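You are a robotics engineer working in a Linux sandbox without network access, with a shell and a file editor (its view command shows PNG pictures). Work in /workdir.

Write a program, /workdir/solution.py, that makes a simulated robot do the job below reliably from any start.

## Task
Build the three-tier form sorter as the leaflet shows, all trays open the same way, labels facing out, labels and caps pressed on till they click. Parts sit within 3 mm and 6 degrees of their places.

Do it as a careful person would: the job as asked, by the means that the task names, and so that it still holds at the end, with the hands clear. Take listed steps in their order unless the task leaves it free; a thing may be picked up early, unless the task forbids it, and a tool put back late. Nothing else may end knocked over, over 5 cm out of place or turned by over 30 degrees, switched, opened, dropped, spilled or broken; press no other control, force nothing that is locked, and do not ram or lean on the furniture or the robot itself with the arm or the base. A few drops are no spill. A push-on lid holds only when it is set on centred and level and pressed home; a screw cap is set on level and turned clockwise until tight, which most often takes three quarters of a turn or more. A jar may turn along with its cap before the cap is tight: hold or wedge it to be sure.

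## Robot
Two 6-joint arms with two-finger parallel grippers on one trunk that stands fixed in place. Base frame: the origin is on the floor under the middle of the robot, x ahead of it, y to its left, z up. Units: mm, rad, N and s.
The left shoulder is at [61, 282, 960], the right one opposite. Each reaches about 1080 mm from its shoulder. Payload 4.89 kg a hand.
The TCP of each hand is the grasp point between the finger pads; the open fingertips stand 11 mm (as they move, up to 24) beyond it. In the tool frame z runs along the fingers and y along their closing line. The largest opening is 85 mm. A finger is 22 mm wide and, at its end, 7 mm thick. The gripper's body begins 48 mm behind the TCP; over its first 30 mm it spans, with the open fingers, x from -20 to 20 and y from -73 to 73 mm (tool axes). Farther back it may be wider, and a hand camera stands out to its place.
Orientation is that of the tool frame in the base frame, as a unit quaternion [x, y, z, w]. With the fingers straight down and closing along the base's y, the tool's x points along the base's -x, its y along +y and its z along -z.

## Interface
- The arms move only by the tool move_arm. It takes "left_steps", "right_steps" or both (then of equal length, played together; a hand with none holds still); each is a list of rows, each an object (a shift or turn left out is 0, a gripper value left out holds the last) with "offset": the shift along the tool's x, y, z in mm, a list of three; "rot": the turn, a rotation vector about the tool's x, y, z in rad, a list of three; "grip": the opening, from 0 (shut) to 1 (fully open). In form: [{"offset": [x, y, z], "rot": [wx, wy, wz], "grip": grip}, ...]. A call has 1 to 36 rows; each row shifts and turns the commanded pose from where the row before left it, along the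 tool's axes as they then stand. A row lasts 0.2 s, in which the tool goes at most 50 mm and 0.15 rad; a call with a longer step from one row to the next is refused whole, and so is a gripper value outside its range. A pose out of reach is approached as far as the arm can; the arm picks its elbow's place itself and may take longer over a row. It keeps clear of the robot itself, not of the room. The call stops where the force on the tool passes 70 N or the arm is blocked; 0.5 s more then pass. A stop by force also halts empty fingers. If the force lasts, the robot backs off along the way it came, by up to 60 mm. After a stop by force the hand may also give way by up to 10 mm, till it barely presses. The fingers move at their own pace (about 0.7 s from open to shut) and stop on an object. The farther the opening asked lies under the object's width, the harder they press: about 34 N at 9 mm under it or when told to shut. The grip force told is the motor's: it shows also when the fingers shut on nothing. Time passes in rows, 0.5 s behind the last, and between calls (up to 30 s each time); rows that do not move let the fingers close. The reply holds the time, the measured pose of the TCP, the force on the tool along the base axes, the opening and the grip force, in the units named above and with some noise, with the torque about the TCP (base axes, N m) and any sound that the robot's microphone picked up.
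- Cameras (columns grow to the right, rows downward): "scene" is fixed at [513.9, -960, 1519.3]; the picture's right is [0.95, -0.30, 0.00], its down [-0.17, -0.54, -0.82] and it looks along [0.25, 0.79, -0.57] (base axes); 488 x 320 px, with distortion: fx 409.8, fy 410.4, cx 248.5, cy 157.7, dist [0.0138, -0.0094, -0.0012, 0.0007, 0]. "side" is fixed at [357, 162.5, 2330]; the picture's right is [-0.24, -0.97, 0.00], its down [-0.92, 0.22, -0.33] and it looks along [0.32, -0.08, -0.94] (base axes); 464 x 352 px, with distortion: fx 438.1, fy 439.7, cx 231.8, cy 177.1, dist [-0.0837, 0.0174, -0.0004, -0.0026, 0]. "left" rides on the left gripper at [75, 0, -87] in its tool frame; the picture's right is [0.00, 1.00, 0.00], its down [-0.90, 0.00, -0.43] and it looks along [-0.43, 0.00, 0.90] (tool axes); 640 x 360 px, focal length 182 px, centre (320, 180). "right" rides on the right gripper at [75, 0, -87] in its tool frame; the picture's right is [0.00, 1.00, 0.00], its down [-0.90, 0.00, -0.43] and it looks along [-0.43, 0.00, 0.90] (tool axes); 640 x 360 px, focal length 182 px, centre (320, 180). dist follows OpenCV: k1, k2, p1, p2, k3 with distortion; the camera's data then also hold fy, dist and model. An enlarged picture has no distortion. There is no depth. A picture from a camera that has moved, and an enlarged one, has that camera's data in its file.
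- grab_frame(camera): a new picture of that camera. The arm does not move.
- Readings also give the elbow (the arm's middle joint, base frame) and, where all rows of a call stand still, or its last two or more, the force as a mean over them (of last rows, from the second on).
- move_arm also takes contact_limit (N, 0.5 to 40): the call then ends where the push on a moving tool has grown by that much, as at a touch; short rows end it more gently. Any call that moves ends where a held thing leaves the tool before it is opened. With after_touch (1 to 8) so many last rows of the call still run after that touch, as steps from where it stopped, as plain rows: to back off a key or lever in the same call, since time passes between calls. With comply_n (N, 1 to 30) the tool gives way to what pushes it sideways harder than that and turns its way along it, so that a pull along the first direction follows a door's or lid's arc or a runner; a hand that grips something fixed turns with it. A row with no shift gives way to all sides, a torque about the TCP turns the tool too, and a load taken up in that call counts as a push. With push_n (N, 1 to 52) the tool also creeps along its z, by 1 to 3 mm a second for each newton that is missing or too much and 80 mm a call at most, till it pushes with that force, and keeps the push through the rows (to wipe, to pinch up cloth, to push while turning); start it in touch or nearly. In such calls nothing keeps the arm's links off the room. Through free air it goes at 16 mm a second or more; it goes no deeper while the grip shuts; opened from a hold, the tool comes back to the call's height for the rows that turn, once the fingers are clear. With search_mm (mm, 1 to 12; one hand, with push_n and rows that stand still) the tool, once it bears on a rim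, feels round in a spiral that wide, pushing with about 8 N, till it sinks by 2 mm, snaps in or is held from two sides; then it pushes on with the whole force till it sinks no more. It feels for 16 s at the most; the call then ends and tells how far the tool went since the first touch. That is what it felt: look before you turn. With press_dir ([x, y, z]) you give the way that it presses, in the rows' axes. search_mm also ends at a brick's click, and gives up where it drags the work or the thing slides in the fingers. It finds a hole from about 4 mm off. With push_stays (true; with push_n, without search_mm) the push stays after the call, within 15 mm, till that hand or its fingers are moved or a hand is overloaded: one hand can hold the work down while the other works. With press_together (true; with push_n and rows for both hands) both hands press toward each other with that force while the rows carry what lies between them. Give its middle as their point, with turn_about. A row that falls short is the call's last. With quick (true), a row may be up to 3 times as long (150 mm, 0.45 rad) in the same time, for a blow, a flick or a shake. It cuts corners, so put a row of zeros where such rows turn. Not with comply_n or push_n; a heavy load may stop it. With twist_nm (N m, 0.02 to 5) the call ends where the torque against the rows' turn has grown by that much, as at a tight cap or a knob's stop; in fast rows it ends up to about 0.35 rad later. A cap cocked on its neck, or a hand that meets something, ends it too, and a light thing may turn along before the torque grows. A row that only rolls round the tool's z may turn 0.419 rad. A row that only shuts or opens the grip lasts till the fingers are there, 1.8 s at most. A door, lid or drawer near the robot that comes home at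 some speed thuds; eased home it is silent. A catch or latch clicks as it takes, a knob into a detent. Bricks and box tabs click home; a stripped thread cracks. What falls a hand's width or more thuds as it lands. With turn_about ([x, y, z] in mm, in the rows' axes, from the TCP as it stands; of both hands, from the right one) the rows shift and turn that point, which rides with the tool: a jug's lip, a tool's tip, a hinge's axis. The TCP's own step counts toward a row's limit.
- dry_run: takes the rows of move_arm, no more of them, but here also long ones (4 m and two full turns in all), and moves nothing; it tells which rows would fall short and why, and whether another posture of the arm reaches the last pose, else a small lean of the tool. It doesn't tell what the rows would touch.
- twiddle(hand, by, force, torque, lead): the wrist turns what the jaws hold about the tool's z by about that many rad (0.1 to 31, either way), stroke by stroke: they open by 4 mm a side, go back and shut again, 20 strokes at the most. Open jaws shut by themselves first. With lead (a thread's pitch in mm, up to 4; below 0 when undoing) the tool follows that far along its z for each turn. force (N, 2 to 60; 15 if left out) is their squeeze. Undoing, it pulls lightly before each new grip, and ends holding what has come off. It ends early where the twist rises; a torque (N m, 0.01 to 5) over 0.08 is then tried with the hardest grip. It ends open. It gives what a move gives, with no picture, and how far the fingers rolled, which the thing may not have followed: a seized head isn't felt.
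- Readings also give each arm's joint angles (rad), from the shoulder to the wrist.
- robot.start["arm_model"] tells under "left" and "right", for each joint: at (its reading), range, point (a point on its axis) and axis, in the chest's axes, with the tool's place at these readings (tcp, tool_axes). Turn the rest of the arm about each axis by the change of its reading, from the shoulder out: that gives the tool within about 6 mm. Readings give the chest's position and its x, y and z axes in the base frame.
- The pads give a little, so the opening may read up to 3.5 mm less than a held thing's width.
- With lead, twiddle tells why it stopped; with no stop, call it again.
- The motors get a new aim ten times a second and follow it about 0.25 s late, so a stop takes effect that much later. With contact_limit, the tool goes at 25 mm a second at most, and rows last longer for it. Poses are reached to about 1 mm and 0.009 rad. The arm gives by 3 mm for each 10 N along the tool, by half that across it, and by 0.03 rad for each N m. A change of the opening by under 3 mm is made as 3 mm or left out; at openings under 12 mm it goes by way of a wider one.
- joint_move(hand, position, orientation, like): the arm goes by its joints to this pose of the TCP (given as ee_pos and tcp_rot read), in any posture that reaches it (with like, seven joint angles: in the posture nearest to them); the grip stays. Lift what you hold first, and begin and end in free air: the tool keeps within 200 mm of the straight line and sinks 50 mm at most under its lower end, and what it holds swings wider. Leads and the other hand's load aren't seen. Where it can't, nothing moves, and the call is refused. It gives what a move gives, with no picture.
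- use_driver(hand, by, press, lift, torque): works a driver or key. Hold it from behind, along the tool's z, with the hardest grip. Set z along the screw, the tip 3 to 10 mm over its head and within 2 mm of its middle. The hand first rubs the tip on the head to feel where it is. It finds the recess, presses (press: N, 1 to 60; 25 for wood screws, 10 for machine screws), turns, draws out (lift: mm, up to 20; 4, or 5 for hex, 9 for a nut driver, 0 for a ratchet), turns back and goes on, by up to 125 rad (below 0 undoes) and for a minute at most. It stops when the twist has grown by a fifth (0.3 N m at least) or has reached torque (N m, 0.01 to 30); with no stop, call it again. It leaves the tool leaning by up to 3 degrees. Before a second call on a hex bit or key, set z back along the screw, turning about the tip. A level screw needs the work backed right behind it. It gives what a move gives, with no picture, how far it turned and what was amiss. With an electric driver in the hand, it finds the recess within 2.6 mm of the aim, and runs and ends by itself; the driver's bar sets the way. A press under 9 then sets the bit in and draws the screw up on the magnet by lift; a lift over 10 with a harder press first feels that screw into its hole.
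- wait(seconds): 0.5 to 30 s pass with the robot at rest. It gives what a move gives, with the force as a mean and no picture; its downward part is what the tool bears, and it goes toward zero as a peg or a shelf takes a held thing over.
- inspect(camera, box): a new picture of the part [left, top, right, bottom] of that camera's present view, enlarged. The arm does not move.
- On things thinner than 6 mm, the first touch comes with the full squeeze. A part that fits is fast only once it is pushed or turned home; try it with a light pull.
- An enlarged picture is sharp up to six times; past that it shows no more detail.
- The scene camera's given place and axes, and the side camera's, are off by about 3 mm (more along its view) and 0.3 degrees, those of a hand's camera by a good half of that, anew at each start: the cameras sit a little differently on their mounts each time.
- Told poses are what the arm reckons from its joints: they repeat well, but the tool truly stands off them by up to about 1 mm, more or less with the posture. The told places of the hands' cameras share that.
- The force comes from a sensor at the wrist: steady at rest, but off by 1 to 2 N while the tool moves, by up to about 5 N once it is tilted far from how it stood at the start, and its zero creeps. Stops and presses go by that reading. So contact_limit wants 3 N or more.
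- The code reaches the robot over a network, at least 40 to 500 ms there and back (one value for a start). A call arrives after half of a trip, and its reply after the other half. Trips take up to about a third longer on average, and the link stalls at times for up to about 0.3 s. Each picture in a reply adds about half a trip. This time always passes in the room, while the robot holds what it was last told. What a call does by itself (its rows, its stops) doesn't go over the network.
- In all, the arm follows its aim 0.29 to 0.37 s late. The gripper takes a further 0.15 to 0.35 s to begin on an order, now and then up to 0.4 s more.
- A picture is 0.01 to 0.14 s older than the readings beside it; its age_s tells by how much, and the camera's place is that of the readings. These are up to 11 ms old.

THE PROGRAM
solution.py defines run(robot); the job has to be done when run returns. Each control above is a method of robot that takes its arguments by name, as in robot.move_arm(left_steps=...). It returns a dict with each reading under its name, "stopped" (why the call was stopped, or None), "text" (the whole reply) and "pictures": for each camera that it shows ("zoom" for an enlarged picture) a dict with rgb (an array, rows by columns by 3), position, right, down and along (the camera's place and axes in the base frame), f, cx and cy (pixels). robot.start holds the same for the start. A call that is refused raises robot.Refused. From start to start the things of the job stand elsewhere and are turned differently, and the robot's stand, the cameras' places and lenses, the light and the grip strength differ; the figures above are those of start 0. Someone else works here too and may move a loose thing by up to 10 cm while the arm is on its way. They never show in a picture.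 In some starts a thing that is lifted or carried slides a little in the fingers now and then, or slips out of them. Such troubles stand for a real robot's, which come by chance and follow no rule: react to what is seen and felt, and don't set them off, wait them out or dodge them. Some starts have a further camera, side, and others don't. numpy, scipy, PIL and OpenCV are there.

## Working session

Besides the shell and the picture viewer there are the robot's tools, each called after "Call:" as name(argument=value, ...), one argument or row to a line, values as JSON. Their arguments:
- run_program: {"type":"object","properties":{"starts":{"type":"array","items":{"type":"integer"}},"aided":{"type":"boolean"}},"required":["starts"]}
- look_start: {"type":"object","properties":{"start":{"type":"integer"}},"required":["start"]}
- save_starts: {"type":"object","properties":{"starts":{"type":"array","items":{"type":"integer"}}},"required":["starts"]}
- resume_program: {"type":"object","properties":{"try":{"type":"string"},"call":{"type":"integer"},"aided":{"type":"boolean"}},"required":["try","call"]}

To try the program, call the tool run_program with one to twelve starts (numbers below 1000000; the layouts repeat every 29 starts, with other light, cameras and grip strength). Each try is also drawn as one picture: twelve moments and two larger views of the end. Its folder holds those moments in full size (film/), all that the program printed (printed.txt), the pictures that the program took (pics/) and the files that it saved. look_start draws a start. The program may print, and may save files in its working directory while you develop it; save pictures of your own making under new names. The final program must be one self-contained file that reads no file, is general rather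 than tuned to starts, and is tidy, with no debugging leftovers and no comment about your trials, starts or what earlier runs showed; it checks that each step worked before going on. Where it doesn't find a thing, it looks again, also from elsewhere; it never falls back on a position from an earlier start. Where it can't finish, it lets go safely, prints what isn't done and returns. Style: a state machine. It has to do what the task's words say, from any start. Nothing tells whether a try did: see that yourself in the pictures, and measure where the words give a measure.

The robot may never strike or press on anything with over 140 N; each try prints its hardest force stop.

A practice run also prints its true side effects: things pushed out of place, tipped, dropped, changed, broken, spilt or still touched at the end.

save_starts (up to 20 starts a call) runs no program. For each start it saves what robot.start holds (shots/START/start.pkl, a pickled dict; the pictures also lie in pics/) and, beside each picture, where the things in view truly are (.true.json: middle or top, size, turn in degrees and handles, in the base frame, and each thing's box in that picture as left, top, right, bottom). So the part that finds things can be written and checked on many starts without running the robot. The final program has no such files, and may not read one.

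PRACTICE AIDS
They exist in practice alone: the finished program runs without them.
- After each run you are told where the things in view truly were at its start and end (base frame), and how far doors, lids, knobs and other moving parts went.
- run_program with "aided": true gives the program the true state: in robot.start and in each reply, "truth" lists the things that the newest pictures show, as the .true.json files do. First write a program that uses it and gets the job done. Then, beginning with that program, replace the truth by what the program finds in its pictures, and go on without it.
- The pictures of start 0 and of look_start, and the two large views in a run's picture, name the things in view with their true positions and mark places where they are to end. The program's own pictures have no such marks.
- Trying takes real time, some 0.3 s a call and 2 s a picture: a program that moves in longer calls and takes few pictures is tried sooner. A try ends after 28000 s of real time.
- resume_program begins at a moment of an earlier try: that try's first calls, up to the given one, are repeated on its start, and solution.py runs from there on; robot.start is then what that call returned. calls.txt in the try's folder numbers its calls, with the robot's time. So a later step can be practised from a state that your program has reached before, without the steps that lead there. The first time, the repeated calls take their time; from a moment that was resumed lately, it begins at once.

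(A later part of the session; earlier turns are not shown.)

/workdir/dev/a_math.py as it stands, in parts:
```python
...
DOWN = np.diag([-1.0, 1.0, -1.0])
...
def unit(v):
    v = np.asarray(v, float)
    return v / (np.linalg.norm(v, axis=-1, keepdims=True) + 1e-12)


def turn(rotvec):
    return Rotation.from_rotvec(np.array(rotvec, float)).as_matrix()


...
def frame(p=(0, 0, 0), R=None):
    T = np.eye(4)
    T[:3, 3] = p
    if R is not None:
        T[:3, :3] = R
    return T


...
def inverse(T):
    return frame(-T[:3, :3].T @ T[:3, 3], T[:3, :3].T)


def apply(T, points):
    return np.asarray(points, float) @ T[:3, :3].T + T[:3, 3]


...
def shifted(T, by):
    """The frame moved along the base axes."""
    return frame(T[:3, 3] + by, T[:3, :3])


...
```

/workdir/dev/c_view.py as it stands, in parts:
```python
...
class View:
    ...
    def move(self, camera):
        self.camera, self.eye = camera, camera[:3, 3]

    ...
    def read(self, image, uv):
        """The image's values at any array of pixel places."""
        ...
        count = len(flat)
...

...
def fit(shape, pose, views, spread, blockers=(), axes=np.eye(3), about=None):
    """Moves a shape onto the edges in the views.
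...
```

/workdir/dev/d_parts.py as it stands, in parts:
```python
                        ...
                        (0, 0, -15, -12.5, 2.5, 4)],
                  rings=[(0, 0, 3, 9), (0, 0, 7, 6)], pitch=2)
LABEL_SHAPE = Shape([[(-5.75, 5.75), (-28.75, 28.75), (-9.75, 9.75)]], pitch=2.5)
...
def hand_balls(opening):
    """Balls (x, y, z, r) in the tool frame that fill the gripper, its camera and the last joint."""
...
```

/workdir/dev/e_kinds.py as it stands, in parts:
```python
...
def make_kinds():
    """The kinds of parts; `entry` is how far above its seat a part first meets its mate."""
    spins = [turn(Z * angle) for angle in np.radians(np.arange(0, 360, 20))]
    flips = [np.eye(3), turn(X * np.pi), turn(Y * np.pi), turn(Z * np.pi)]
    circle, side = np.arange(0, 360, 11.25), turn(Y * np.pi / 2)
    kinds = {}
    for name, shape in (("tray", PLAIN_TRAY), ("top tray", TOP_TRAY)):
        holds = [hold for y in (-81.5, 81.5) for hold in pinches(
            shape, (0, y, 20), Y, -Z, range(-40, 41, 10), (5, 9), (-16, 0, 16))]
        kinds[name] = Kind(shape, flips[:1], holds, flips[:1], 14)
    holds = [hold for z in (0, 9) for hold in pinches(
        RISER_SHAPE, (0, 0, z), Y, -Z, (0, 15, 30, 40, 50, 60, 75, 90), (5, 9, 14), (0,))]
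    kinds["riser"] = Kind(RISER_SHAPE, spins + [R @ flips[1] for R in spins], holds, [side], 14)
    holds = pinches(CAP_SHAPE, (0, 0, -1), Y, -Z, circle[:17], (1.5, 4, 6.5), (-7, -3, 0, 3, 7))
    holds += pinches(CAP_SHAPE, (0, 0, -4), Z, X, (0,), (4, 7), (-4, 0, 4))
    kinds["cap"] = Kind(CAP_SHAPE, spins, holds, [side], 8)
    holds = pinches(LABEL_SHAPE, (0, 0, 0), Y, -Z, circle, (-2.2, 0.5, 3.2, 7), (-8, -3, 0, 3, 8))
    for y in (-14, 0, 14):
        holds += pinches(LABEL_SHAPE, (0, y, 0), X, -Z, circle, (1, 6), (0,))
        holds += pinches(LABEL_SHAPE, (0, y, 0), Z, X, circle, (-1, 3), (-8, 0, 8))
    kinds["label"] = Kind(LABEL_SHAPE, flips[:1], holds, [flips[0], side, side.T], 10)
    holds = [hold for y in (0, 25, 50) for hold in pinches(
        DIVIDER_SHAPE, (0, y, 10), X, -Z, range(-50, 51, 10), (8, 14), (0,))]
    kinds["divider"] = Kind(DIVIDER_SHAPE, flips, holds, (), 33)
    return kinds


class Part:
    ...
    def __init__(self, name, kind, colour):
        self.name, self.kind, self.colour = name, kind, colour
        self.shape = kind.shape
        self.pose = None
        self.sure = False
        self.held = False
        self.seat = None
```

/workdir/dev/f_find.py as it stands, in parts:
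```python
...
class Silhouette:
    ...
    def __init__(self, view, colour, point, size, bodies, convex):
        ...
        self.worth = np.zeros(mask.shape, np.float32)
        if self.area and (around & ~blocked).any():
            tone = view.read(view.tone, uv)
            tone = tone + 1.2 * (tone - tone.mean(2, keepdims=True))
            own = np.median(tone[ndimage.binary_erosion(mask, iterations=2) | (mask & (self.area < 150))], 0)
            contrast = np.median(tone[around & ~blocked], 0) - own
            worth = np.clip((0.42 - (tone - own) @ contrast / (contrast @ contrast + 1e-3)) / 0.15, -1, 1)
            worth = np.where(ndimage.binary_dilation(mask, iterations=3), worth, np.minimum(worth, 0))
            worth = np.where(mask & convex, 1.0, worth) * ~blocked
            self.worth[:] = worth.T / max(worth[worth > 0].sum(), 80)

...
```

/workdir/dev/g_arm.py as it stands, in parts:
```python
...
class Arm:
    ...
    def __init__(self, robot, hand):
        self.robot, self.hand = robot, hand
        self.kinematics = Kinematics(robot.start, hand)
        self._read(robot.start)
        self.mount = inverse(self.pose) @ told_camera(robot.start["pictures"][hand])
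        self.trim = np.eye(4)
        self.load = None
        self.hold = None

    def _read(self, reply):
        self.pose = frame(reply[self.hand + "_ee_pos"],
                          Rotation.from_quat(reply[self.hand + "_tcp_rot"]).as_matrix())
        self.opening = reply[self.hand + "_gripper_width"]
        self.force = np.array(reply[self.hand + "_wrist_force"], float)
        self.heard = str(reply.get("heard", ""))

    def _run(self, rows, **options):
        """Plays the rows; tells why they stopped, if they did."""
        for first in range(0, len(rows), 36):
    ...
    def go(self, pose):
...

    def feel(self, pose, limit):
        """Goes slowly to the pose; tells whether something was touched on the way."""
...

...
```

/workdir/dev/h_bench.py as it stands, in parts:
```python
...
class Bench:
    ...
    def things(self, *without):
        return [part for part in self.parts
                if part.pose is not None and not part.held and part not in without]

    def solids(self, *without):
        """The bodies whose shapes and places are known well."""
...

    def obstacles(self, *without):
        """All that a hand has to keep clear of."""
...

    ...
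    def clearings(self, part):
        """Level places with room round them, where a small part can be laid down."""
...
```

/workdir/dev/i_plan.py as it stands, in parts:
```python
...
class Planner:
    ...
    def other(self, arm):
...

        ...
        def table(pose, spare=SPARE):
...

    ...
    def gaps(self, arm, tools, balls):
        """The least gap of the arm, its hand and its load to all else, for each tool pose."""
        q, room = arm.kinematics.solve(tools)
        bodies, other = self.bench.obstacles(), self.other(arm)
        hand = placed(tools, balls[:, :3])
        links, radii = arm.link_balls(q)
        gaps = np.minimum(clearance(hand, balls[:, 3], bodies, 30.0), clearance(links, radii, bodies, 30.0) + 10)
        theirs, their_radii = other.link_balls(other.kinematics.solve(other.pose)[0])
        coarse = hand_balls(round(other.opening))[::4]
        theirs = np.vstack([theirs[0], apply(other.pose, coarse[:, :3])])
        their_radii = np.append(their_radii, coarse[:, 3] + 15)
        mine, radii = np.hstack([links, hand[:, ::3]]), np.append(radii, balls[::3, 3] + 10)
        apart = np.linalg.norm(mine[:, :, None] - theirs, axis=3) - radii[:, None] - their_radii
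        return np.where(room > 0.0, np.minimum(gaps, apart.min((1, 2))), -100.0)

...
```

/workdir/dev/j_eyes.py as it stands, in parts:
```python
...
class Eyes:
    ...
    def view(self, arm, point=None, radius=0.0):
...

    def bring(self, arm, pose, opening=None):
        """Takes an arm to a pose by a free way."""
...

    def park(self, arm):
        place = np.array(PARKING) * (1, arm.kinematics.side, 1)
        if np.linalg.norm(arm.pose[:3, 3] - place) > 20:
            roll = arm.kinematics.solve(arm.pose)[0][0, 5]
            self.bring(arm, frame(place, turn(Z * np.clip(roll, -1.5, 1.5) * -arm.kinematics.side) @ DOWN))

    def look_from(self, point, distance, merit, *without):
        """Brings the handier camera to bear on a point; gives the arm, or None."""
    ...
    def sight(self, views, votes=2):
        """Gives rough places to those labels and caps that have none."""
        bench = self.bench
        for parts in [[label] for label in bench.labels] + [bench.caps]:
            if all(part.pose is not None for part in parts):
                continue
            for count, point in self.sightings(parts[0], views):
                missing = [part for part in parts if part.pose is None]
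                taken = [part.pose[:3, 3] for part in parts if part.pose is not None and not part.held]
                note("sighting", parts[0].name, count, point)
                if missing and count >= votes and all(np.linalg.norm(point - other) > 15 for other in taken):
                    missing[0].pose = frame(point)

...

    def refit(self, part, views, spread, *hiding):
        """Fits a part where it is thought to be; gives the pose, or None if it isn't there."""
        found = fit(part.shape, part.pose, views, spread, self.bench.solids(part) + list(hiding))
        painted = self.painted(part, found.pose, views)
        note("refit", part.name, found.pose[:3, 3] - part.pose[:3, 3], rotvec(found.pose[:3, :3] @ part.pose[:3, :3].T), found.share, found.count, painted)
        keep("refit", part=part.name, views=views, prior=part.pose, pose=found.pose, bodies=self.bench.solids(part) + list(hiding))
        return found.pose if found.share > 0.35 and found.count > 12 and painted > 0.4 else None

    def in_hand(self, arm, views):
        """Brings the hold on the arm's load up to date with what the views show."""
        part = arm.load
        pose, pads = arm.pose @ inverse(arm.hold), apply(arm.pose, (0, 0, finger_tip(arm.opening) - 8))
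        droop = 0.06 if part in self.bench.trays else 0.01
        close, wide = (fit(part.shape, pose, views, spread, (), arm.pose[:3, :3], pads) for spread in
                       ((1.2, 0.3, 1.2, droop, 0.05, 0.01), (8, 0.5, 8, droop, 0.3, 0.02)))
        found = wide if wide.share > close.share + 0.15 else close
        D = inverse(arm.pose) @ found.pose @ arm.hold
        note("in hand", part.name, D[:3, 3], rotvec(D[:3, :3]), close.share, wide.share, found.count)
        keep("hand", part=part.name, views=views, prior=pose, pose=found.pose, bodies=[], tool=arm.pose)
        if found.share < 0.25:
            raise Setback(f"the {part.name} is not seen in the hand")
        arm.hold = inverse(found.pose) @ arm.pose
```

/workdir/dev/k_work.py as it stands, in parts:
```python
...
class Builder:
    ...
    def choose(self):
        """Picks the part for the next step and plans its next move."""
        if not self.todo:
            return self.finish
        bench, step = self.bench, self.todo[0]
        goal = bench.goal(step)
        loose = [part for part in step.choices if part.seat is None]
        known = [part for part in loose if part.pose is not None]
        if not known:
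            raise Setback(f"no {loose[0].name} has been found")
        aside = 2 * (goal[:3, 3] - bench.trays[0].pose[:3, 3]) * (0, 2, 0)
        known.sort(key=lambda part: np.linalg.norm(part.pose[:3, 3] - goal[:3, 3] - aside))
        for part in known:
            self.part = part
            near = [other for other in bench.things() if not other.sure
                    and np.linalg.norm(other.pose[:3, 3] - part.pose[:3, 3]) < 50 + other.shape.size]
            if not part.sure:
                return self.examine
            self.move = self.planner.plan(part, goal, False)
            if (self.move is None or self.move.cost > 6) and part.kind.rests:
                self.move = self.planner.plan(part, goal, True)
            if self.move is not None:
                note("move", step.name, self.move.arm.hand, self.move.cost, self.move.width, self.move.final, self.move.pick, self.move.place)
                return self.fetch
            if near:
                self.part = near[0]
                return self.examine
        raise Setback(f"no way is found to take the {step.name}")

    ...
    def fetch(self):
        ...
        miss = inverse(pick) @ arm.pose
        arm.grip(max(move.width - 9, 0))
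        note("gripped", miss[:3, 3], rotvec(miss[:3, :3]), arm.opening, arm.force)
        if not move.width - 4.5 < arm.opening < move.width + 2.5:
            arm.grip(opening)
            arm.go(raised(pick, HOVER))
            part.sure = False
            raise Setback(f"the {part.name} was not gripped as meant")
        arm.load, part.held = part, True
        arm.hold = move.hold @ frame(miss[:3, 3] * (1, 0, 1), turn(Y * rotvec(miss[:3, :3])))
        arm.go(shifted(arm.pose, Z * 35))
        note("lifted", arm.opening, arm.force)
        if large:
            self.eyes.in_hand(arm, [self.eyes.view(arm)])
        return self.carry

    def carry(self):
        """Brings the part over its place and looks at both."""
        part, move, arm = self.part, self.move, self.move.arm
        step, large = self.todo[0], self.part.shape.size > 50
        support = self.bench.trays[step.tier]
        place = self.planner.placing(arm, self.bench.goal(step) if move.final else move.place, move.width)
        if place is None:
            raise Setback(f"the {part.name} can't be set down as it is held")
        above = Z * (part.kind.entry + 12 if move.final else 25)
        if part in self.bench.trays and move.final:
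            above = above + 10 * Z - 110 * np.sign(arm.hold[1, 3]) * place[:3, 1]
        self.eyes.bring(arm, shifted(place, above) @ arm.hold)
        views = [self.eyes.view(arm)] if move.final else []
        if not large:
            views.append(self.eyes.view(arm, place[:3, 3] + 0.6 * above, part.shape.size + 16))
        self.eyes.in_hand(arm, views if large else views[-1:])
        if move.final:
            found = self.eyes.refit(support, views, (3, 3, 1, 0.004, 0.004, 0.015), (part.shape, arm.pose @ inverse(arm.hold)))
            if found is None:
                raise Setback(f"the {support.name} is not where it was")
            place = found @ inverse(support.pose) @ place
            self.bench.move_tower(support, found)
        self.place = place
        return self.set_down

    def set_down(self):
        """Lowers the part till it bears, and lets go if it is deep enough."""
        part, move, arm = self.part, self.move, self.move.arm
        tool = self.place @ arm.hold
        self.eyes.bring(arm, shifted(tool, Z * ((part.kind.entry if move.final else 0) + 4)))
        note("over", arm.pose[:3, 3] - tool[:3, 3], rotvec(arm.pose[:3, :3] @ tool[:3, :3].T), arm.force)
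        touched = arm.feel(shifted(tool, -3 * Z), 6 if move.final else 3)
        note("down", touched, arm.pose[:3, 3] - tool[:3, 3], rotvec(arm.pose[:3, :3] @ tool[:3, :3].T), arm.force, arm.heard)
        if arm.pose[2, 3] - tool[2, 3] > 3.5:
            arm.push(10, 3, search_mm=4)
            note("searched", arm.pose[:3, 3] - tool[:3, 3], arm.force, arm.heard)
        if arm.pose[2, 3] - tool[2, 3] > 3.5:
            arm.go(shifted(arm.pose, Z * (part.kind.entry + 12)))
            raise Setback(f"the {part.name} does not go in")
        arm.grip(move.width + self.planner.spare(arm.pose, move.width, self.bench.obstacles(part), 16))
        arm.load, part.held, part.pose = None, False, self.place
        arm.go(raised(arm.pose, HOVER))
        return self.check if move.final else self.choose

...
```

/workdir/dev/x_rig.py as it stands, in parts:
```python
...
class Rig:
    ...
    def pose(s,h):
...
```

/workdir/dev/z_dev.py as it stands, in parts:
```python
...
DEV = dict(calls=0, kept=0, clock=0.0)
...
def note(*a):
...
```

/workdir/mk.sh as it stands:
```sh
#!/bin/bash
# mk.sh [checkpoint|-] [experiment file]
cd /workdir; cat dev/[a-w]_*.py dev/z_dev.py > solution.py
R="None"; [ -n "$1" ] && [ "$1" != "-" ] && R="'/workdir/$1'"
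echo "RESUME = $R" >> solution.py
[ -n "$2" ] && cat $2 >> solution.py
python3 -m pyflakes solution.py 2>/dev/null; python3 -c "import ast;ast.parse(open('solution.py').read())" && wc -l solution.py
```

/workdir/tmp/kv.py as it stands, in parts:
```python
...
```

Call:
resume_program(
  try="016_start12",
  call=125,
)

```text
start 12: the program ran to its end; ended at 225 s after 0 calls; force stops 0; side effects: fs green is still touched; picture: runs/017_start12/film.png
truly, at the start (base frame, mm): blue form tray middle [858.0, 0.0, 758.0], turned -94.0 degrees; riser middle [739.0, 398.0, 784.0], turned -95.0 degrees; riser middle [687.0, -374.0, 784.0], turned -91.0 degrees; riser middle [785.0, 394.0, 784.0], turned -95.0 degrees; riser middle [968.0, 377.0, 784.0], turned -95.0 degrees; green form tray middle [840.0, 238.0, 766.0], turned -95.0 degrees; riser middle [733.0, -375.0, 784.0], turned -91.0 degrees; riser middle [830.0, 389.0, 784.0], turned -95.0 degrees; riser middle [917.0, -379.0, 784.0], turned -91.0 degrees; riser middle [779.0, -376.0, 784.0], turned -91.0 degrees; red form tray middle [805.0, -226.0, 766.0], turned -91.0 degrees; divider middle [801.0, -426.0, 768.0], turned -1.0 degrees; blue label clip middle [947.0, 429.0, 758.0], turned -5.0 degrees; green label clip middle [729.0, 454.0, 754.0], turned -42.0 degrees; red label clip middle [858.0, 437.0, 758.0], turned -5.0 degrees; corner cap middle [876.0, 385.0, 767.0], turned 175.0 degrees
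truly, at the end (base frame, mm): blue form tray middle [858.0, 0.0, 758.0], turned -94.0 degrees; riser middle [739.0, 398.0, 784.0], turned -95.0 degrees; riser middle [687.0, -374.0, 784.0], turned -91.0 degrees; riser middle [774.0, 96.0, 796.0], turned 6.0 degrees; riser middle [953.0, 85.0, 796.0], turned 167.0 degrees; green form tray middle [840.0, 237.0, 800.0], turned -95.0 degrees; riser middle [733.0, -375.0, 784.0], turned -91.0 degrees; riser middle [830.0, 389.0, 784.0], turned -95.0 degrees; riser middle [942.0, -97.0, 796.0], turned -73.0 degrees; riser middle [763.0, -85.0, 796.0], turned -34.0 degrees; red form tray middle [805.0, -226.0, 766.0], turned -91.0 degrees; divider middle [801.0, -426.0, 768.0], turned -1.0 degrees; blue label clip middle [743.0, 7.0, 766.0], turned -94.0 degrees; green label clip middle [729.0, 454.0, 754.0], turned -42.0 degrees; red label clip middle [858.0, 437.0, 758.0], turned -5.0 degrees; corner cap middle [876.0, 385.0, 767.0], turned 175.0 degrees
Setback: the left arm finds no free way
Not done: green tray, green label, rear left riser on the green tray, rear right riser on the green tray, front left riser on the green tray, front right riser on the green tray, red tray, divider, red label, rear left cap on the red tray, rear right cap on the red tray, front left cap on the red tray, front right cap on the red tray
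```

```bash
cd /workdir; python3 - <<'E'
def sub(f,*pairs):
    s=open(f).read()
    for a,b in zip(pairs[::2],pairs[1::2]):
        assert s.count(a)==1,(f,a,s.count(a))
        s=s.replace(a,b)
    open(f,'w').write(s)
sub('dev/e_kinds.py',"        self.held = False\n","", 'holds, (), 33)','holds, flips[:1], 33)')
sub('dev/h_bench.py',"""        return [part for part in self.parts
                if part.pose is not None and not part.held and part not in without]""","""        return [part for part in self.parts if part.pose is not None and part not in without]""")
sub('dev/g_arm.py',"""        self._read(robot.start)
        self.mount""","""        self.load = self.hold = None
        self._read(robot.start)
        self.mount""","""        self.load = None
        self.hold = None

""","\n","""        self.heard = str(reply.get("heard", ""))
""","""        self.heard = str(reply.get("heard", ""))
        if self.load is not None:
            self.load.pose = self.pose @ inverse(self.hold)
""")
sub('dev/i_plan.py',"bodies, other = self.bench.obstacles(), self.other(arm)","bodies, other = self.bench.obstacles(arm.load), self.other(arm)")
sub('dev/j_eyes.py',"if np.linalg.norm(arm.pose[:3, 3] - place) > 20:","if arm.load is None and np.linalg.norm(arm.pose[:3, 3] - place) > 20:",
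 "if part.pose is not None and not part.held]","if part.pose is not None]",
 "def refit(self, part, views, spread, *hiding):","def refit(self, part, views, spread):",
 "spread, self.bench.solids(part) + list(hiding))","spread, self.bench.solids(part))",
 "bodies=self.bench.solids(part) + list(hiding))","bodies=self.bench.solids(part))",
 "        arm.hold = inverse(found.pose) @ arm.pose\n","        part.pose, arm.hold = found.pose, inverse(found.pose) @ arm.pose\n",
 "fit(part.shape, pose, views, spread, (), arm.pose","fit(part.shape, pose, views, spread, self.bench.solids(part), arm.pose",
 "((1.2, 0.3, 1.2, droop, 0.05, 0.01), (8, 0.5, 8, droop, 0.3, 0.02)))","((1.2, play, 1.2, droop, 0.05, 0.01), (8, play, 8, droop, 0.3, 0.02)))",
 "droop = 0.06 if part in self.bench.trays else 0.01","play, droop = (1.5, 0.03) if part in self.bench.trays else (0.3, 0.01)")
sub('dev/k_work.py',"arm.load, part.held = part, True","arm.load = part","arm.load, part.held, part.pose = None, False, self.place","arm.load, part.pose = None, self.place",
"""        if large:
            self.eyes.in_hand(arm, [self.eyes.view(arm)])
""","",
"""        if part in self.bench.trays and move.final:
            above = above + 10 * Z - 110 * np.sign(arm.hold[1, 3]) * place[:3, 1]
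""","",
"""        views = [self.eyes.view(arm)] if move.final else []
""","""        views = [self.eyes.view(arm)] if move.final or large else []
        if part in self.bench.trays and move.final:
            across = -np.sign(arm.hold[1, 3]) * place[:3, 1]
            point, wanted = place[:3, 3] + 90 * across + 10 * Z, unit(across + 0.8 * Z - 0.3 * self.bench.table[:3, 0])
            helper = self.eyes.look_from(point, 240, lambda way: 5 * way @ wanted, part)
            views = [self.eyes.view(helper, point - 30 * across + step * place[:3, 0], 85) for step in (-55, 55)]
""",", (part.shape, arm.pose @ inverse(arm.hold)))",")")
E
cat > tmp/sub.py <<'E'
def sub(f,*pairs):
    s=open(f).read()
    for a,b in zip(pairs[::2],pairs[1::2]):
        assert s.count(a)==1,(f,a,s.count(a))
        s=s.replace(a,b)
    open(f,'w').write(s)
E
./mk.sh runs/016_start12/c0125.pkl
```

```text
1908 solution.py
```

Call:
resume_program(
  try="016_start12",
  call=125,
)

```text
start 12: the program ran to its end; ended at 647 s after 218 calls; force stops 0; side effects: none; picture: runs/018_start12/film.png
truly, at the start (base frame, mm): blue form tray middle [858.0, 0.0, 758.0], turned -94.0 degrees; riser middle [739.0, 398.0, 784.0], turned -95.0 degrees; riser middle [687.0, -374.0, 784.0], turned -91.0 degrees; riser middle [785.0, 394.0, 784.0], turned -95.0 degrees; riser middle [968.0, 377.0, 784.0], turned -95.0 degrees; green form tray middle [840.0, 238.0, 766.0], turned -95.0 degrees; riser middle [733.0, -375.0, 784.0], turned -91.0 degrees; riser middle [830.0, 389.0, 784.0], turned -95.0 degrees; riser middle [917.0, -379.0, 784.0], turned -91.0 degrees; riser middle [779.0, -376.0, 784.0], turned -91.0 degrees; red form tray middle [805.0, -226.0, 766.0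], turned -91.0 degrees; divider middle [801.0, -426.0, 768.0], turned -1.0 degrees; blue label clip middle [947.0, 429.0, 758.0], turned -5.0 degrees; green label clip middle [729.0, 454.0, 754.0], turned -42.0 degrees; red label clip middle [858.0, 437.0, 758.0], turned -5.0 degrees; corner cap middle [876.0, 385.0, 767.0], turned 175.0 degrees
truly, at the end (base frame, mm): blue form tray middle [858.0, 0.0, 758.0], turned -94.0 degrees; riser middle [775.0, 96.0, 872.0], turned -174.0 degrees; riser middle [762.0, -85.0, 872.0], turned -54.0 degrees; riser middle [774.0, 96.0, 796.0], turned 6.0 degrees; riser middle [954.0, 85.0, 796.0], turned 167.0 degrees; green form tray middle [858.0, 0.0, 834.0], turned -94.0 degrees; riser middle [942.0, -97.0, 872.0], turned 126.0 degrees; riser middle [942.0, -97.0, 796.0], turned -73.0 degrees; riser middle [763.0, -85.0, 796.0], turned -34.0 degrees; red form tray middle [858.0, 0.0, 910.0], turned -94.0 degrees; divider middle [927.0, -5.0, 916.0], turned 86.0 degrees; blue label clip middle [743.0, 7.0, 766.0], turned -94.0 degrees; green label clip middle [744.0, 7.0, 842.0], turned -94.0 degrees; red label clip middle [743.0, 7.0, 918.0], turned -94.0 degrees; corner cap middle [954.0, 84.0, 931.0], turned 76.0 degrees; corner cap middle [874.0, -398.0, 757.0], turned 94.0 degrees
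Done: green tray
Done: green label
Done: rear left riser on the green tray
Done: rear right riser on the green tray
Done: front left riser on the green tray
Done: front right riser on the green tray
Done: red tray
Done: divider
Done: red label
Done: rear left cap on the red tray
Setback: the cap was not gripped as meant
Not done: rear right cap on the red tray, front left cap on the red tray, front right cap on the red tray
```

```bash
cd /workdir; grep -v -e '==' runs/018_start12/log.txt | grep -v -e "force on the tool changed" | grep -v -e riser -e lifted | cut -c1-200 | awk '!($1>165 && $1<232)'
```

```text
 130 in hand green tray [-1.0 -0.7 -0.6] [-0.015 0.0 0.006] 0.69 0.67 624
 130 refit blue tray [0.5 0.1 -0.5] [0.0 0.001 0.002] 0.82 241 1.00
 131 over [-0.3 0.0 17.7] [0.001 0.0 0.002] [-0.3 0.2 -2.8]
 132 down True [0.7 0.5 1.7] [0.001 -0.002 0.002] [-0.5 -0.4 -1.5] 
 135 refit green tray [-0.4 0.7 1.1] [-0.011 -0.001 -0.0] 0.89 451 1.00
 142 recognised green label <729.3 454.4 753.4 x[-0.02 -0.02  1.  ] z[-0.68 -0.74 -0.03]> <729.3 454.4 753.8 x[0. 0. 1.] z[-0.68 -0.74  0.  ]>
 142 move green label left 14.58 19.60 False <727.1 456.3 780.2 x[-0.72  0.66  0.2 ] z[-0.14  0.13 -0.98]> <665.6 57.1 745.8 x[ 0. -0.  1.] z[-0.83  0.56  0.  ]>
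 144 refit green label [-0.4 -0.2 0.2] [-0.001 -0.0 0.005] 0.94 76 1.00
 147 gripped [-0.3 0.1 -0.7] [0.002 -0.001 0.003] 20.00 [-0.8 -0.4 0.4]
 150 in hand green label [-0.2 0.1 1.3] [-0.001 -0.018 -0.0] 0.78 0.78 66
 151 over [-0.0 -0.1 4.3] [0.001 0.0 -0.003] [-0.8 -0.8 0.6]
 152 down True [0.1 0.8 -1.0] [0.001 0.0 -0.003] [-0.4 -0.5 0.5] 
 154 move green label left 9.75 57.60 False <655.6 63.9 763.9 x[-0.69  0.46 -0.56] z[ 0.46 -0.31 -0.83]> <669.0 107.0 749.8 x[-0.9  -0.44  0.  ] z[0. 0. 1.]>
 156 refit green label [0.7 0.5 -0.2] [0.001 0.001 -0.011] 0.96 74 1.00
 159 gripped [0.3 -0.3 -0.3] [-0.005 0.004 0.0] 58.00 [-0.1 1.0 -0.2]
 162 in hand green label [-0.2 -0.0 0.7] [0.003 0.004 -0.005] 0.91 0.91 97
 163 over [-0.4 0.2 4.1] [0.0 0.001 -0.002] [0.9 -2.0 -0.4]
 164 down True [0.1 -0.3 -1.4] [0.002 0.001 -0.001] [0.2 -2.4 0.0] 
 240 gripped [-0.4 0.6 -0.4] [0.001 -0.001 -0.007] 14.00 [0.3 0.6 0.3]
 244 refit green tray [0.9 -1.2 0.1] [0.001 -0.001 -0.004] 0.68 362 0.88
 245 over [-0.1 0.4 17.5] [-0.001 0.001 -0.005] [0.2 0.9 -0.3]
 246 down True [-0.1 0.1 -0.6] [-0.001 0.003 0.003] [0.2 0.7 0.8] 
 249 move red tray right 0.81 3.00 True <802.5 -309.6 783.3 x[-1.    0.02  0.  ] z[-0. -0. -1.]> <859.2 -1.6 892.0 x[ 1.   -0.07 -0.  ] z[ 0. -0.  1.]>
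 251 refit red tray [1.4 1.1 0.1] [0.002 -0.001 0.001] 0.77 524 1.00
 254 gripped [-0.5 0.6 0.8] [0.004 0.007 -0.006] 3.60 [1.4 1.1 -0.2]
 260 in hand red tray [0.1 0.5 0.1] [0.016 0.005 0.003] 0.74 0.69 692
 260 refit green tray [-1.5 1.0 -1.3] [-0.0 0.002 -0.001] 0.83 277 1.00
 261 over [0.9 0.2 17.7] [-0.005 0.008 -0.007] [-0.2 0.9 -2.5]
 262 down True [-0.0 -1.1 1.3] [0.005 -0.005 0.003] [-0.4 1.1 -2.3] 
 265 refit red tray [0.5 -0.0 0.2] [0.012 -0.005 0.001] 0.79 520 1.00
 265 move divider right 2.63 4.00 True <742.7 -425.6 792.0 x[-0.87  0.02 -0.5 ] z[ 0.5  -0.01 -0.87]> <927.8 -5.6 913.5 x[ 1.   -0.07 -0.  ] z[ 0. -0.  1.]>
 268 refit divider [0.0 -0.3 0.0] [0.001 0.0 0.001] 0.97 112 1.00
 271 gripped [-0.1 -0.4 -0.3] [-0.005 -0.0 0.002] 4.00 [0.1 0.9 1.5]
 274 in hand divider [-0.7 0.1 -0.4] [0.002 0.015 0.003] 0.99 0.99 37
 274 refit red tray [-0.1 -0.4 0.3] [-0.001 -0.0 0.004] 0.65 460 1.00
 275 over [-0.2 0.5 37.2] [-0.005 -0.004 -0.002] [0.0 0.3 -1.9]
 276 down True [0.2 0.3 2.6] [-0.005 0.004 -0.001] [0.1 0.2 -1.0] 
 279 refit divider [0.8 -0.1 0.9] [0.001 -0.008 -0.009] 0.70 127 1.00
 286 recognised red label <857.8 437.9 756.9 x[0.11 0.99 0.02] z[-0.02 -0.02  1.  ]> <857.8 437.9 757.8 x[ 0.11  0.99 -0.  ] z[0. 0. 1.]>
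 286 move red label left 1.60 57.60 True <857.7 437.1 777.1 x[-0.11 -0.98 -0.2 ] z[ 0.02  0.19 -0.98]> <742.7 6.9 917.4 x[ 1.   -0.07 -0.  ] z[0. 0. 1.]>
 288 refit red label [0.1 -0.2 -0.4] [-0.0 0.0 0.017] 0.95 74 0.69
 291 gripped [0.0 0.3 -0.6] [-0.005 0.002 -0.004] 58.00 [-0.2 -0.4 0.8]
 295 in hand red label [-0.6 -0.0 0.1] [-0.002 0.019 0.003] 0.80 0.64 97
 295 refit red tray [0.5 0.8 0.1] [-0.0 -0.0 -0.002] 0.86 367 1.00
 296 over [-0.3 0.0 13.9] [0.002 -0.002 -0.003] [-0.2 0.5 0.2]
 297 down True [0.5 -0.2 1.4] [0.002 0.0 -0.001] [0.7 0.2 2.3] 
 300 refit red label [0.3 -0.2 1.0] [0.004 0.017 -0.002] 0.76 99 0.65
 300 press left <743.2 8.0 951.4 x[-1.  0.  0.] z[ 0.  0. -1.]> 0.03
 303 touch [0.0 0.1 1.6] [-0.9 0.9 2.1] 
 304 pushed 18 [0.3 -0.2 1.2] [-2.2 1.7 17.0]  None
 305    reply {'heard': 'snap'}
 305 pushed 32 [-0.2 -0.2 -0.6] [-5.7 2.6 30.9] snap None
 307 move rear left cap on the red tray left 3.85 18.00 True <875.1 383.8 794.1 x[0.53 0.75 0.38] z[ 0.22  0.31 -0.92]> <954.5 84.4 933.8 x[ 1.   -0.07 -0.  ] z[0. 0. 1.]>
 309 refit cap [-0.2 -0.4 -0.2] [0.0 0.001 0.0] 0.84 73 1.00
 312 gripped [-0.2 -0.1 -0.3] [0.001 0.0 -0.001] 17.60 [-0.4 -0.6 1.0]
 317 in hand cap [-0.1 0.0 0.7] [0.001 0.003 0.0] 0.78 0.77 83
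 317 refit red tray [-1.2 -0.2 -0.3] [-0.001 -0.002 0.003] 0.83 398 0.98
 318 over [0.8 -0.0 11.5] [-0.001 -0.0 -0.002] [-0.8 1.2 0.0]
 319 down True [0.3 0.4 2.2] [0.0 -0.003 -0.002] [0.5 1.4 0.3] 
 322 refit cap [0.0 0.4 1.6] [0.002 -0.001 0.0] 0.89 74 1.00
 322 press left <950.4 85.2 965.5 x[-0.26 -0.97  0.  ] z[ 0.33 -0.09 -0.94]> 0.69
 325 touch [-0.1 -0.5 1.2] [0.2 1.1 1.9] 
 326    reply {'heard': 'snap'}
 326 pushed 18 [0.3 -0.2 -0.7] [-1.1 2.2 15.7] snap None
 336 recognised cap <865.4 -407.8 757.0 x[-0.01  0.03  1.  ] z[-0.8  -0.6   0.01]> <865.4 -407.8 757.0 x[ 0.  0. -1.] z[-0.8 -0.6 -0. ]>
 336 move rear right cap on the red tray right 12.29 18.00 True <859.5 -420.6 775.5 x[0.23 0.51 0.83] z[ 0.34  0.76 -0.56]> <940.8 -97.1 934.0 x[ 1.   -0.07 -0.  ] z[0. 0. 1.]>
 338 refit cap [-0.3 -0.2 -0.1] [-0.0 0.0 -0.025] 0.63 81 0.96
 341 gripped [-0.3 -0.4 0.5] [0.002 -0.001 0.0] 10.00 [1.2 -0.5 -1.9]
```

View /workdir/runs/018_start12/film.png

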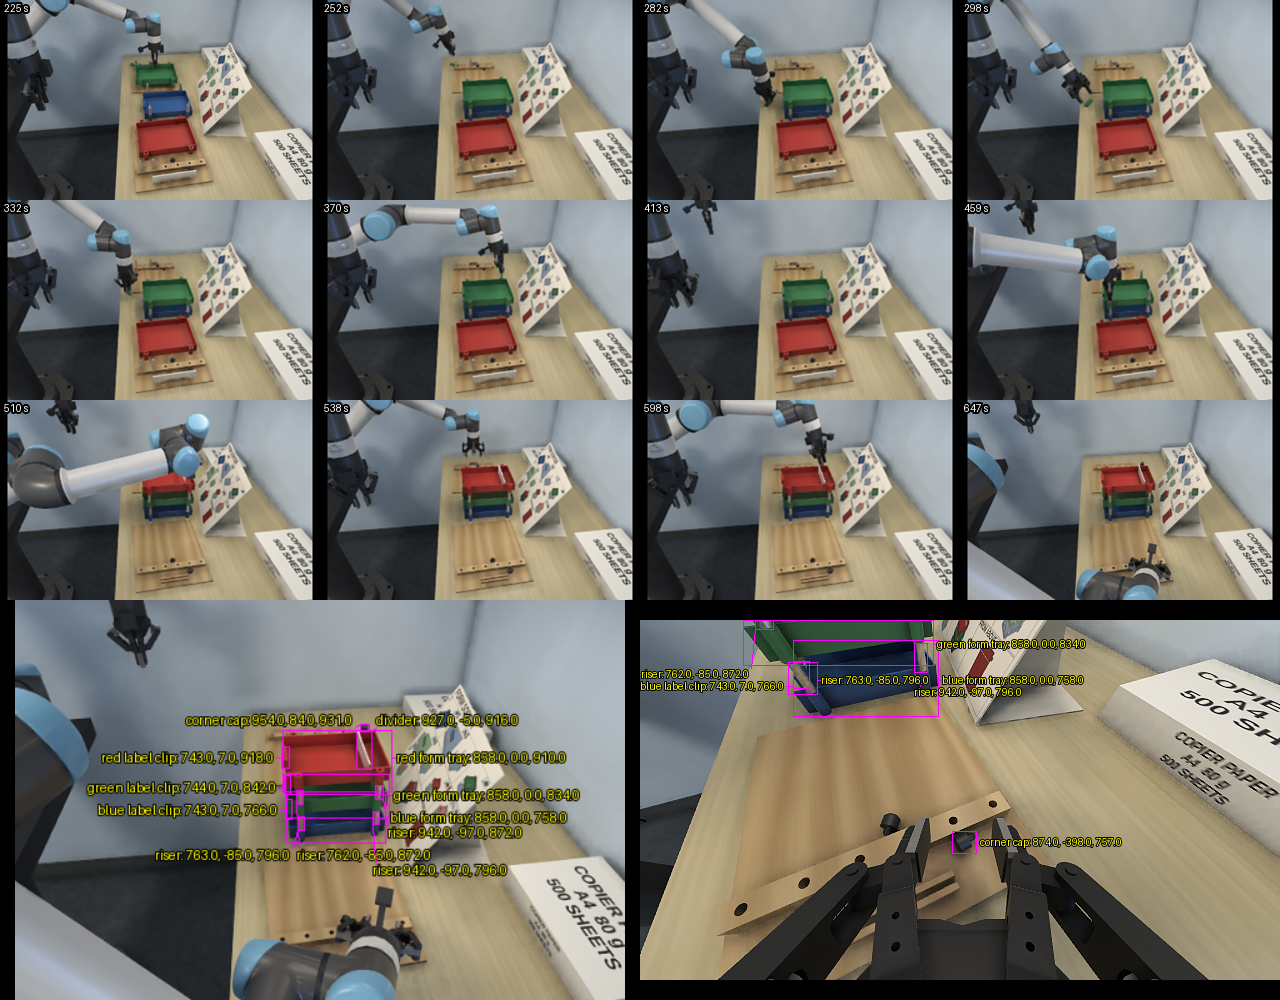

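```bash
cd /workdir; grep -v -e '==' runs/018_start12/log.txt | grep -v -e "force on the tool changed" | awk '($1>165 && $1<192)' | cut -c1-170; cat > tmp/x3.py <<'E'
def experiment(b, state):
    arm=b.arms[0]
    spot=b.bench.clearings(b.bench.caps[0]); spot=spot[np.hypot(spot[:,0]-640,spot[:,1]-120).argmin()]; note('spot',spot)
    for op in (18,):
      for tilt in (0,0.26,0.52,0.78,1.0):
        R=turn(-Y*tilt)@DOWN; balls=hand_balls(op); low=(balls[:,:3]@R[2]-balls[:,3]).min()
        T=frame(spot-Z*low-R[:,2]*(1,1,0)*24,R)
        b.eyes.bring(arm,shifted(T,12*Z),op)
        arm.feel(shifted(T,-10*Z),3); arm.robot.wait(seconds=.5); r=DEV['last']; arm._read(r)
        note('tilt',tilt,'open',arm.opening,'square corner height',(apply(arm.pose,balls[:,:3])[:,2]-balls[:,3]).min()-spot[2],arm.force)
        arm.go(shifted(arm.pose,25*Z))
E
./mk.sh runs/016_start12/c0024.pkl tmp/x3.py
```

```text
 166 move green label left 1.32 11.60 True <669.0 107.0 773.2 x[ 0.44 -0.9  -0.  ] z[ 0. -0. -1.]> <744.1 6.2 840.6 x[ 1.   -0.06 -0.  ] z[ 0. -0.  1.]>
 169 refit green label [-0.1 -0.037 0.015] [0.001 0.0 -0.006] 0.75 86 1.00
 172 gripped [0.4 0.3 -0.0] [0.006 -0.0 0.005] 12.00 [-0.1 -0.2 1.0]
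 173 lifted 12.00 [-0.2 0.3 -0.8]
 176 in hand green label [-0.3 -0.0 0.5] [-0.004 0.01 0.001] 0.84 0.81 64
 176 refit green tray [-0.8 0.3 0.6] [-0.001 -0.001 -0.004] 0.81 398 0.93
 177 over [-0.1 1.1 14.0] [0.001 -0.004 -0.001] [-0.5 0.0 0.2]
 178 down True [0.4 -0.3 1.7] [0.001 0.005 -0.001] [-0.3 0.1 1.5] 
 181 refit green label [0.1 -0.6 1.4] [0.006 -0.023 -0.0] 0.87 111 1.00
 181 press left <743.3 7.0 875.1 x[0. 1. 0.] z[ 0.  0. -1.]> 0.01
 184 touch [0.0 -0.4 1.7] [-0.7 0.0 1.5] 
 185    reply {'heard': 'snap'}
 185 pushed 18 [0.3 -0.9 0.6] [-5.2 2.0 17.6] snap None
 187 move rear left riser on the green tray left 1.44 14.00 True <827.0 389.0 798.9 x[-0.93 -0.24 -0.26] z[ 0.25  0.07 -0.97]> <954.4 84.1 870.8 x[ 1.   -0.07 -0.  ] z[ 0
 189 refit riser [-0.2 -0.3 0.1] [0.0 0.001 -0.0] 0.74 106 1.00
1919 solution.py
```

Call:
resume_program(
  try="016_start12",
  call=24,
)

```text
start 12: the program ran to its end; ended at 66 s after 21 calls; force stops 0; side effects: none; picture: runs/019_start12/film.png
truly, at the start (base frame, mm): blue form tray middle [858.0, 0.0, 758.0], turned -94.0 degrees; riser middle [739.0, 398.0, 784.0], turned -95.0 degrees; riser middle [687.0, -374.0, 784.0], turned -91.0 degrees; riser middle [785.0, 394.0, 784.0], turned -95.0 degrees; riser middle [968.0, 377.0, 784.0], turned -95.0 degrees; green form tray middle [840.0, 238.0, 766.0], turned -95.0 degrees; riser middle [733.0, -375.0, 784.0], turned -91.0 degrees; riser middle [830.0, 389.0, 784.0], turned -95.0 degrees; riser middle [917.0, -379.0, 784.0], turned -91.0 degrees; riser middle [779.0, -376.0, 784.0], turned -91.0 degrees; red form tray middle [805.0, -226.0, 766.0], turned -91.0 degrees; divider middle [801.0, -426.0, 768.0], turned -1.0 degrees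; blue label clip middle [947.0, 429.0, 758.0], turned -5.0 degrees; green label clip middle [729.0, 454.0, 754.0], turned -42.0 degrees; red label clip middle [858.0, 437.0, 758.0], turned -5.0 degrees; corner cap middle [876.0, 385.0, 767.0], turned 175.0 degrees
truly, at the end (base frame, mm): blue form tray middle [858.0, 0.0, 758.0], turned -94.0 degrees; riser middle [739.0, 398.0, 784.0], turned -95.0 degrees; riser middle [687.0, -374.0, 784.0], turned -91.0 degrees; riser middle [785.0, 394.0, 784.0], turned -95.0 degrees; riser middle [968.0, 377.0, 784.0], turned -95.0 degrees; green form tray middle [840.0, 238.0, 766.0], turned -95.0 degrees; riser middle [733.0, -375.0, 784.0], turned -91.0 degrees; riser middle [830.0, 389.0, 784.0], turned -95.0 degrees; riser middle [917.0, -379.0, 784.0], turned -91.0 degrees; riser middle [779.0, -376.0, 784.0], turned -91.0 degrees; red form tray middle [805.0, -226.0, 766.0], turned -91.0 degrees; divider middle [801.0, -426.0, 768.0], turned -1.0 degrees; blue label clip middle [947.0, 429.0, 758.0], turned -5.0 degrees; green label clip middle [729.0, 454.0, 754.0], turned -42.0 degrees; red label clip middle [858.0, 437.0, 758.0], turned -5.0 degrees; corner cap middle [876.0, 385.0, 767.0], turned 175.0 degrees
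```

```bash
cd /workdir; grep -v reply runs/019_start12/log.txt
```

```text
  24 spot [669.0 107.0 740.0]
  28 tilt 0 open 17.60 square corner height -0.44 [-0.4 0.3 0.5]
  32 tilt 0.26 open 17.60 square corner height -0.33 [-0.2 0.4 0.0]
  36 tilt 0.52 open 17.60 square corner height -0.25 [0.0 -0.4 0.1]
  40 tilt 0.78 open 17.60 square corner height -0.35 [0.0 -0.1 -0.7]
  44 tilt 1.00 open 17.60 square corner height -10.16 [0.7 -1.2 -0.9]
```

```bash
cd /workdir; python3 - <<'E'
exec(open('tmp/sub.py').read())
sub('dev/d_parts.py',"rings=[(0, 0, 3, 9), (0, 0, 7, 6)], pitch=2)","rings=[(0, 0, 3, 9), (0, 0, 7, 6), (0, 0, -15, 2.5)], pitch=2)")
sub('dev/f_find.py',"worth = np.where(mask & convex, 1.0, worth) * ~blocked",
"""worth = np.where(mask & convex | ndimage.binary_erosion(mask, iterations=2), 1.0, worth) * ~blocked""")
E
python3 tmp/t11.py cap 2>&1 | cut -c1-170
```

```text
      [2.16 s0.47 c0.85 g-1.4 t71] [2.14 s0.44 c0.85 g-0.1 t86] [2.09 s0.39 c0.86 g-1.7 t65] [2.04 s0.38 c0.83 g-0.9 t81]
12 049 cap 0.47 n210 tilt 71 x.z 0.92  1.8s
      [2.50 s0.67 c0.92 g-0.1 t90] [2.21 s0.49 c0.87 g-1.6 t67] [2.19 s0.48 c0.86 g-1.7 t68] [2.17 s0.47 c0.87 g-2.4 t57]
12 056 cap 0.67 n284 tilt 90 x.z 0.94  1.9s
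      [2.34 s0.66 c0.84 g0.0 t90] [1.97 s0.44 c0.78 g-2.0 t157] [1.97 s0.42 c0.78 g-1.7 t156] [1.91 s0.38 c0.78 g-2.0 t55]
12 063 cap 0.66 n281 tilt 90 x.z 0.56  2.1s
      [2.39 s0.72 c0.84 g0.2 t89] [2.12 s0.48 c0.82 g-1.2 t67] [2.12 s0.49 c0.82 g-1.4 t66] [2.11 s0.45 c0.83 g-1.2 t68]
15 054 cap 0.72 n280 tilt 89 x.z -0.02  1.8s
      [2.37 s0.68 c0.85 g-1.6 t32] [2.23 s0.55 c0.84 g-1.8 t40] [2.15 s0.51 c0.85 g-3.0 t30] [2.14 s0.45 c0.85 g-1.4 t48]
15 061 cap 0.68 n190 tilt 32 x.z -0.44  1.7s
      [2.35 s0.59 c0.88 g0.1 t144] [2.26 s0.52 c0.87 g-0.7 t52] [2.18 s0.46 c0.86 g-0.8 t49] [2.18 s0.48 c0.85 g0.1 t147]
15 068 cap 0.59 n285 tilt 144 x.z -0.59  | err [ 0.5 -0.9  0.5] tilt 134 1.7s
      [0.77 s0.29 c0.27 g-2.7 t117] [0.72 s0.29 c0.24 g-2.6 t121] [0.70 s0.30 c0.27 g-5.1 t126] [0.68 s0.28 c0.25 g-4.0 t127]
18 048 cap 0.29 n248 tilt 117 x.z -0.10  1.8s
      [2.48 s0.73 c0.88 g0.2 t89] [2.48 s0.72 c0.88 g0.2 t89] [2.48 s0.72 c0.88 g0.2 t89] [2.47 s0.72 c0.88 g0.3 t90]
18 054 cap 0.73 n294 tilt 89 x.z -0.52  1.8s
      [2.21 s0.53 c0.84 g-0.6 t95] [2.20 s0.52 c0.84 g-0.6 t95] [2.20 s0.51 c0.85 g-0.7 t94] [2.15 s0.50 c0.83 g-1.6 t66]
21 053 cap 0.53 n252 tilt 95 x.z 0.53  2.0s
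      [2.49 s0.71 c0.89 g-0.1 t89] [2.18 s0.44 c0.87 g-1.0 t55] [2.13 s0.44 c0.85 g-0.9 t124] [2.04 s0.37 c0.85 g-2.1 t42]
21 060 cap 0.71 n298 tilt 89 x.z -0.97  1.7s
21 066 cap None
      [1.90 s0.42 c0.77 g-2.8 t132] [1.85 s0.45 c0.73 g-2.8 t157] [1.85 s0.36 c0.78 g-3.2 t160] [1.83 s0.41 c0.75 g-3.2 t164]
23 050 cap 0.42 n292 tilt 132 x.z -0.74  | err [-1.8 -3.5 -0. ] tilt 90 1.8s
      [1.97 s0.61 c0.68 g-0.7 t89] [1.94 s0.59 c0.68 g-0.7 t89] [1.81 s0.48 c0.67 g-1.6 t174] [1.81 s0.47 c0.67 g-1.5 t174]
23 056 cap 0.61 n284 tilt 89 x.z -1.00  1.9s
4 048 cap None
      [2.42 s0.64 c0.89 g-0.2 t89] [2.23 s0.52 c0.86 g-1.3 t106] [2.22 s0.52 c0.85 g-1.5 t107] [2.19 s0.49 c0.86 g-1.8 t110]
7 048 cap 0.64 n303 tilt 89 x.z 0.53  | err [-0.3  0.6 -0.2] tilt 90 1.9s
7 054 cap None
```

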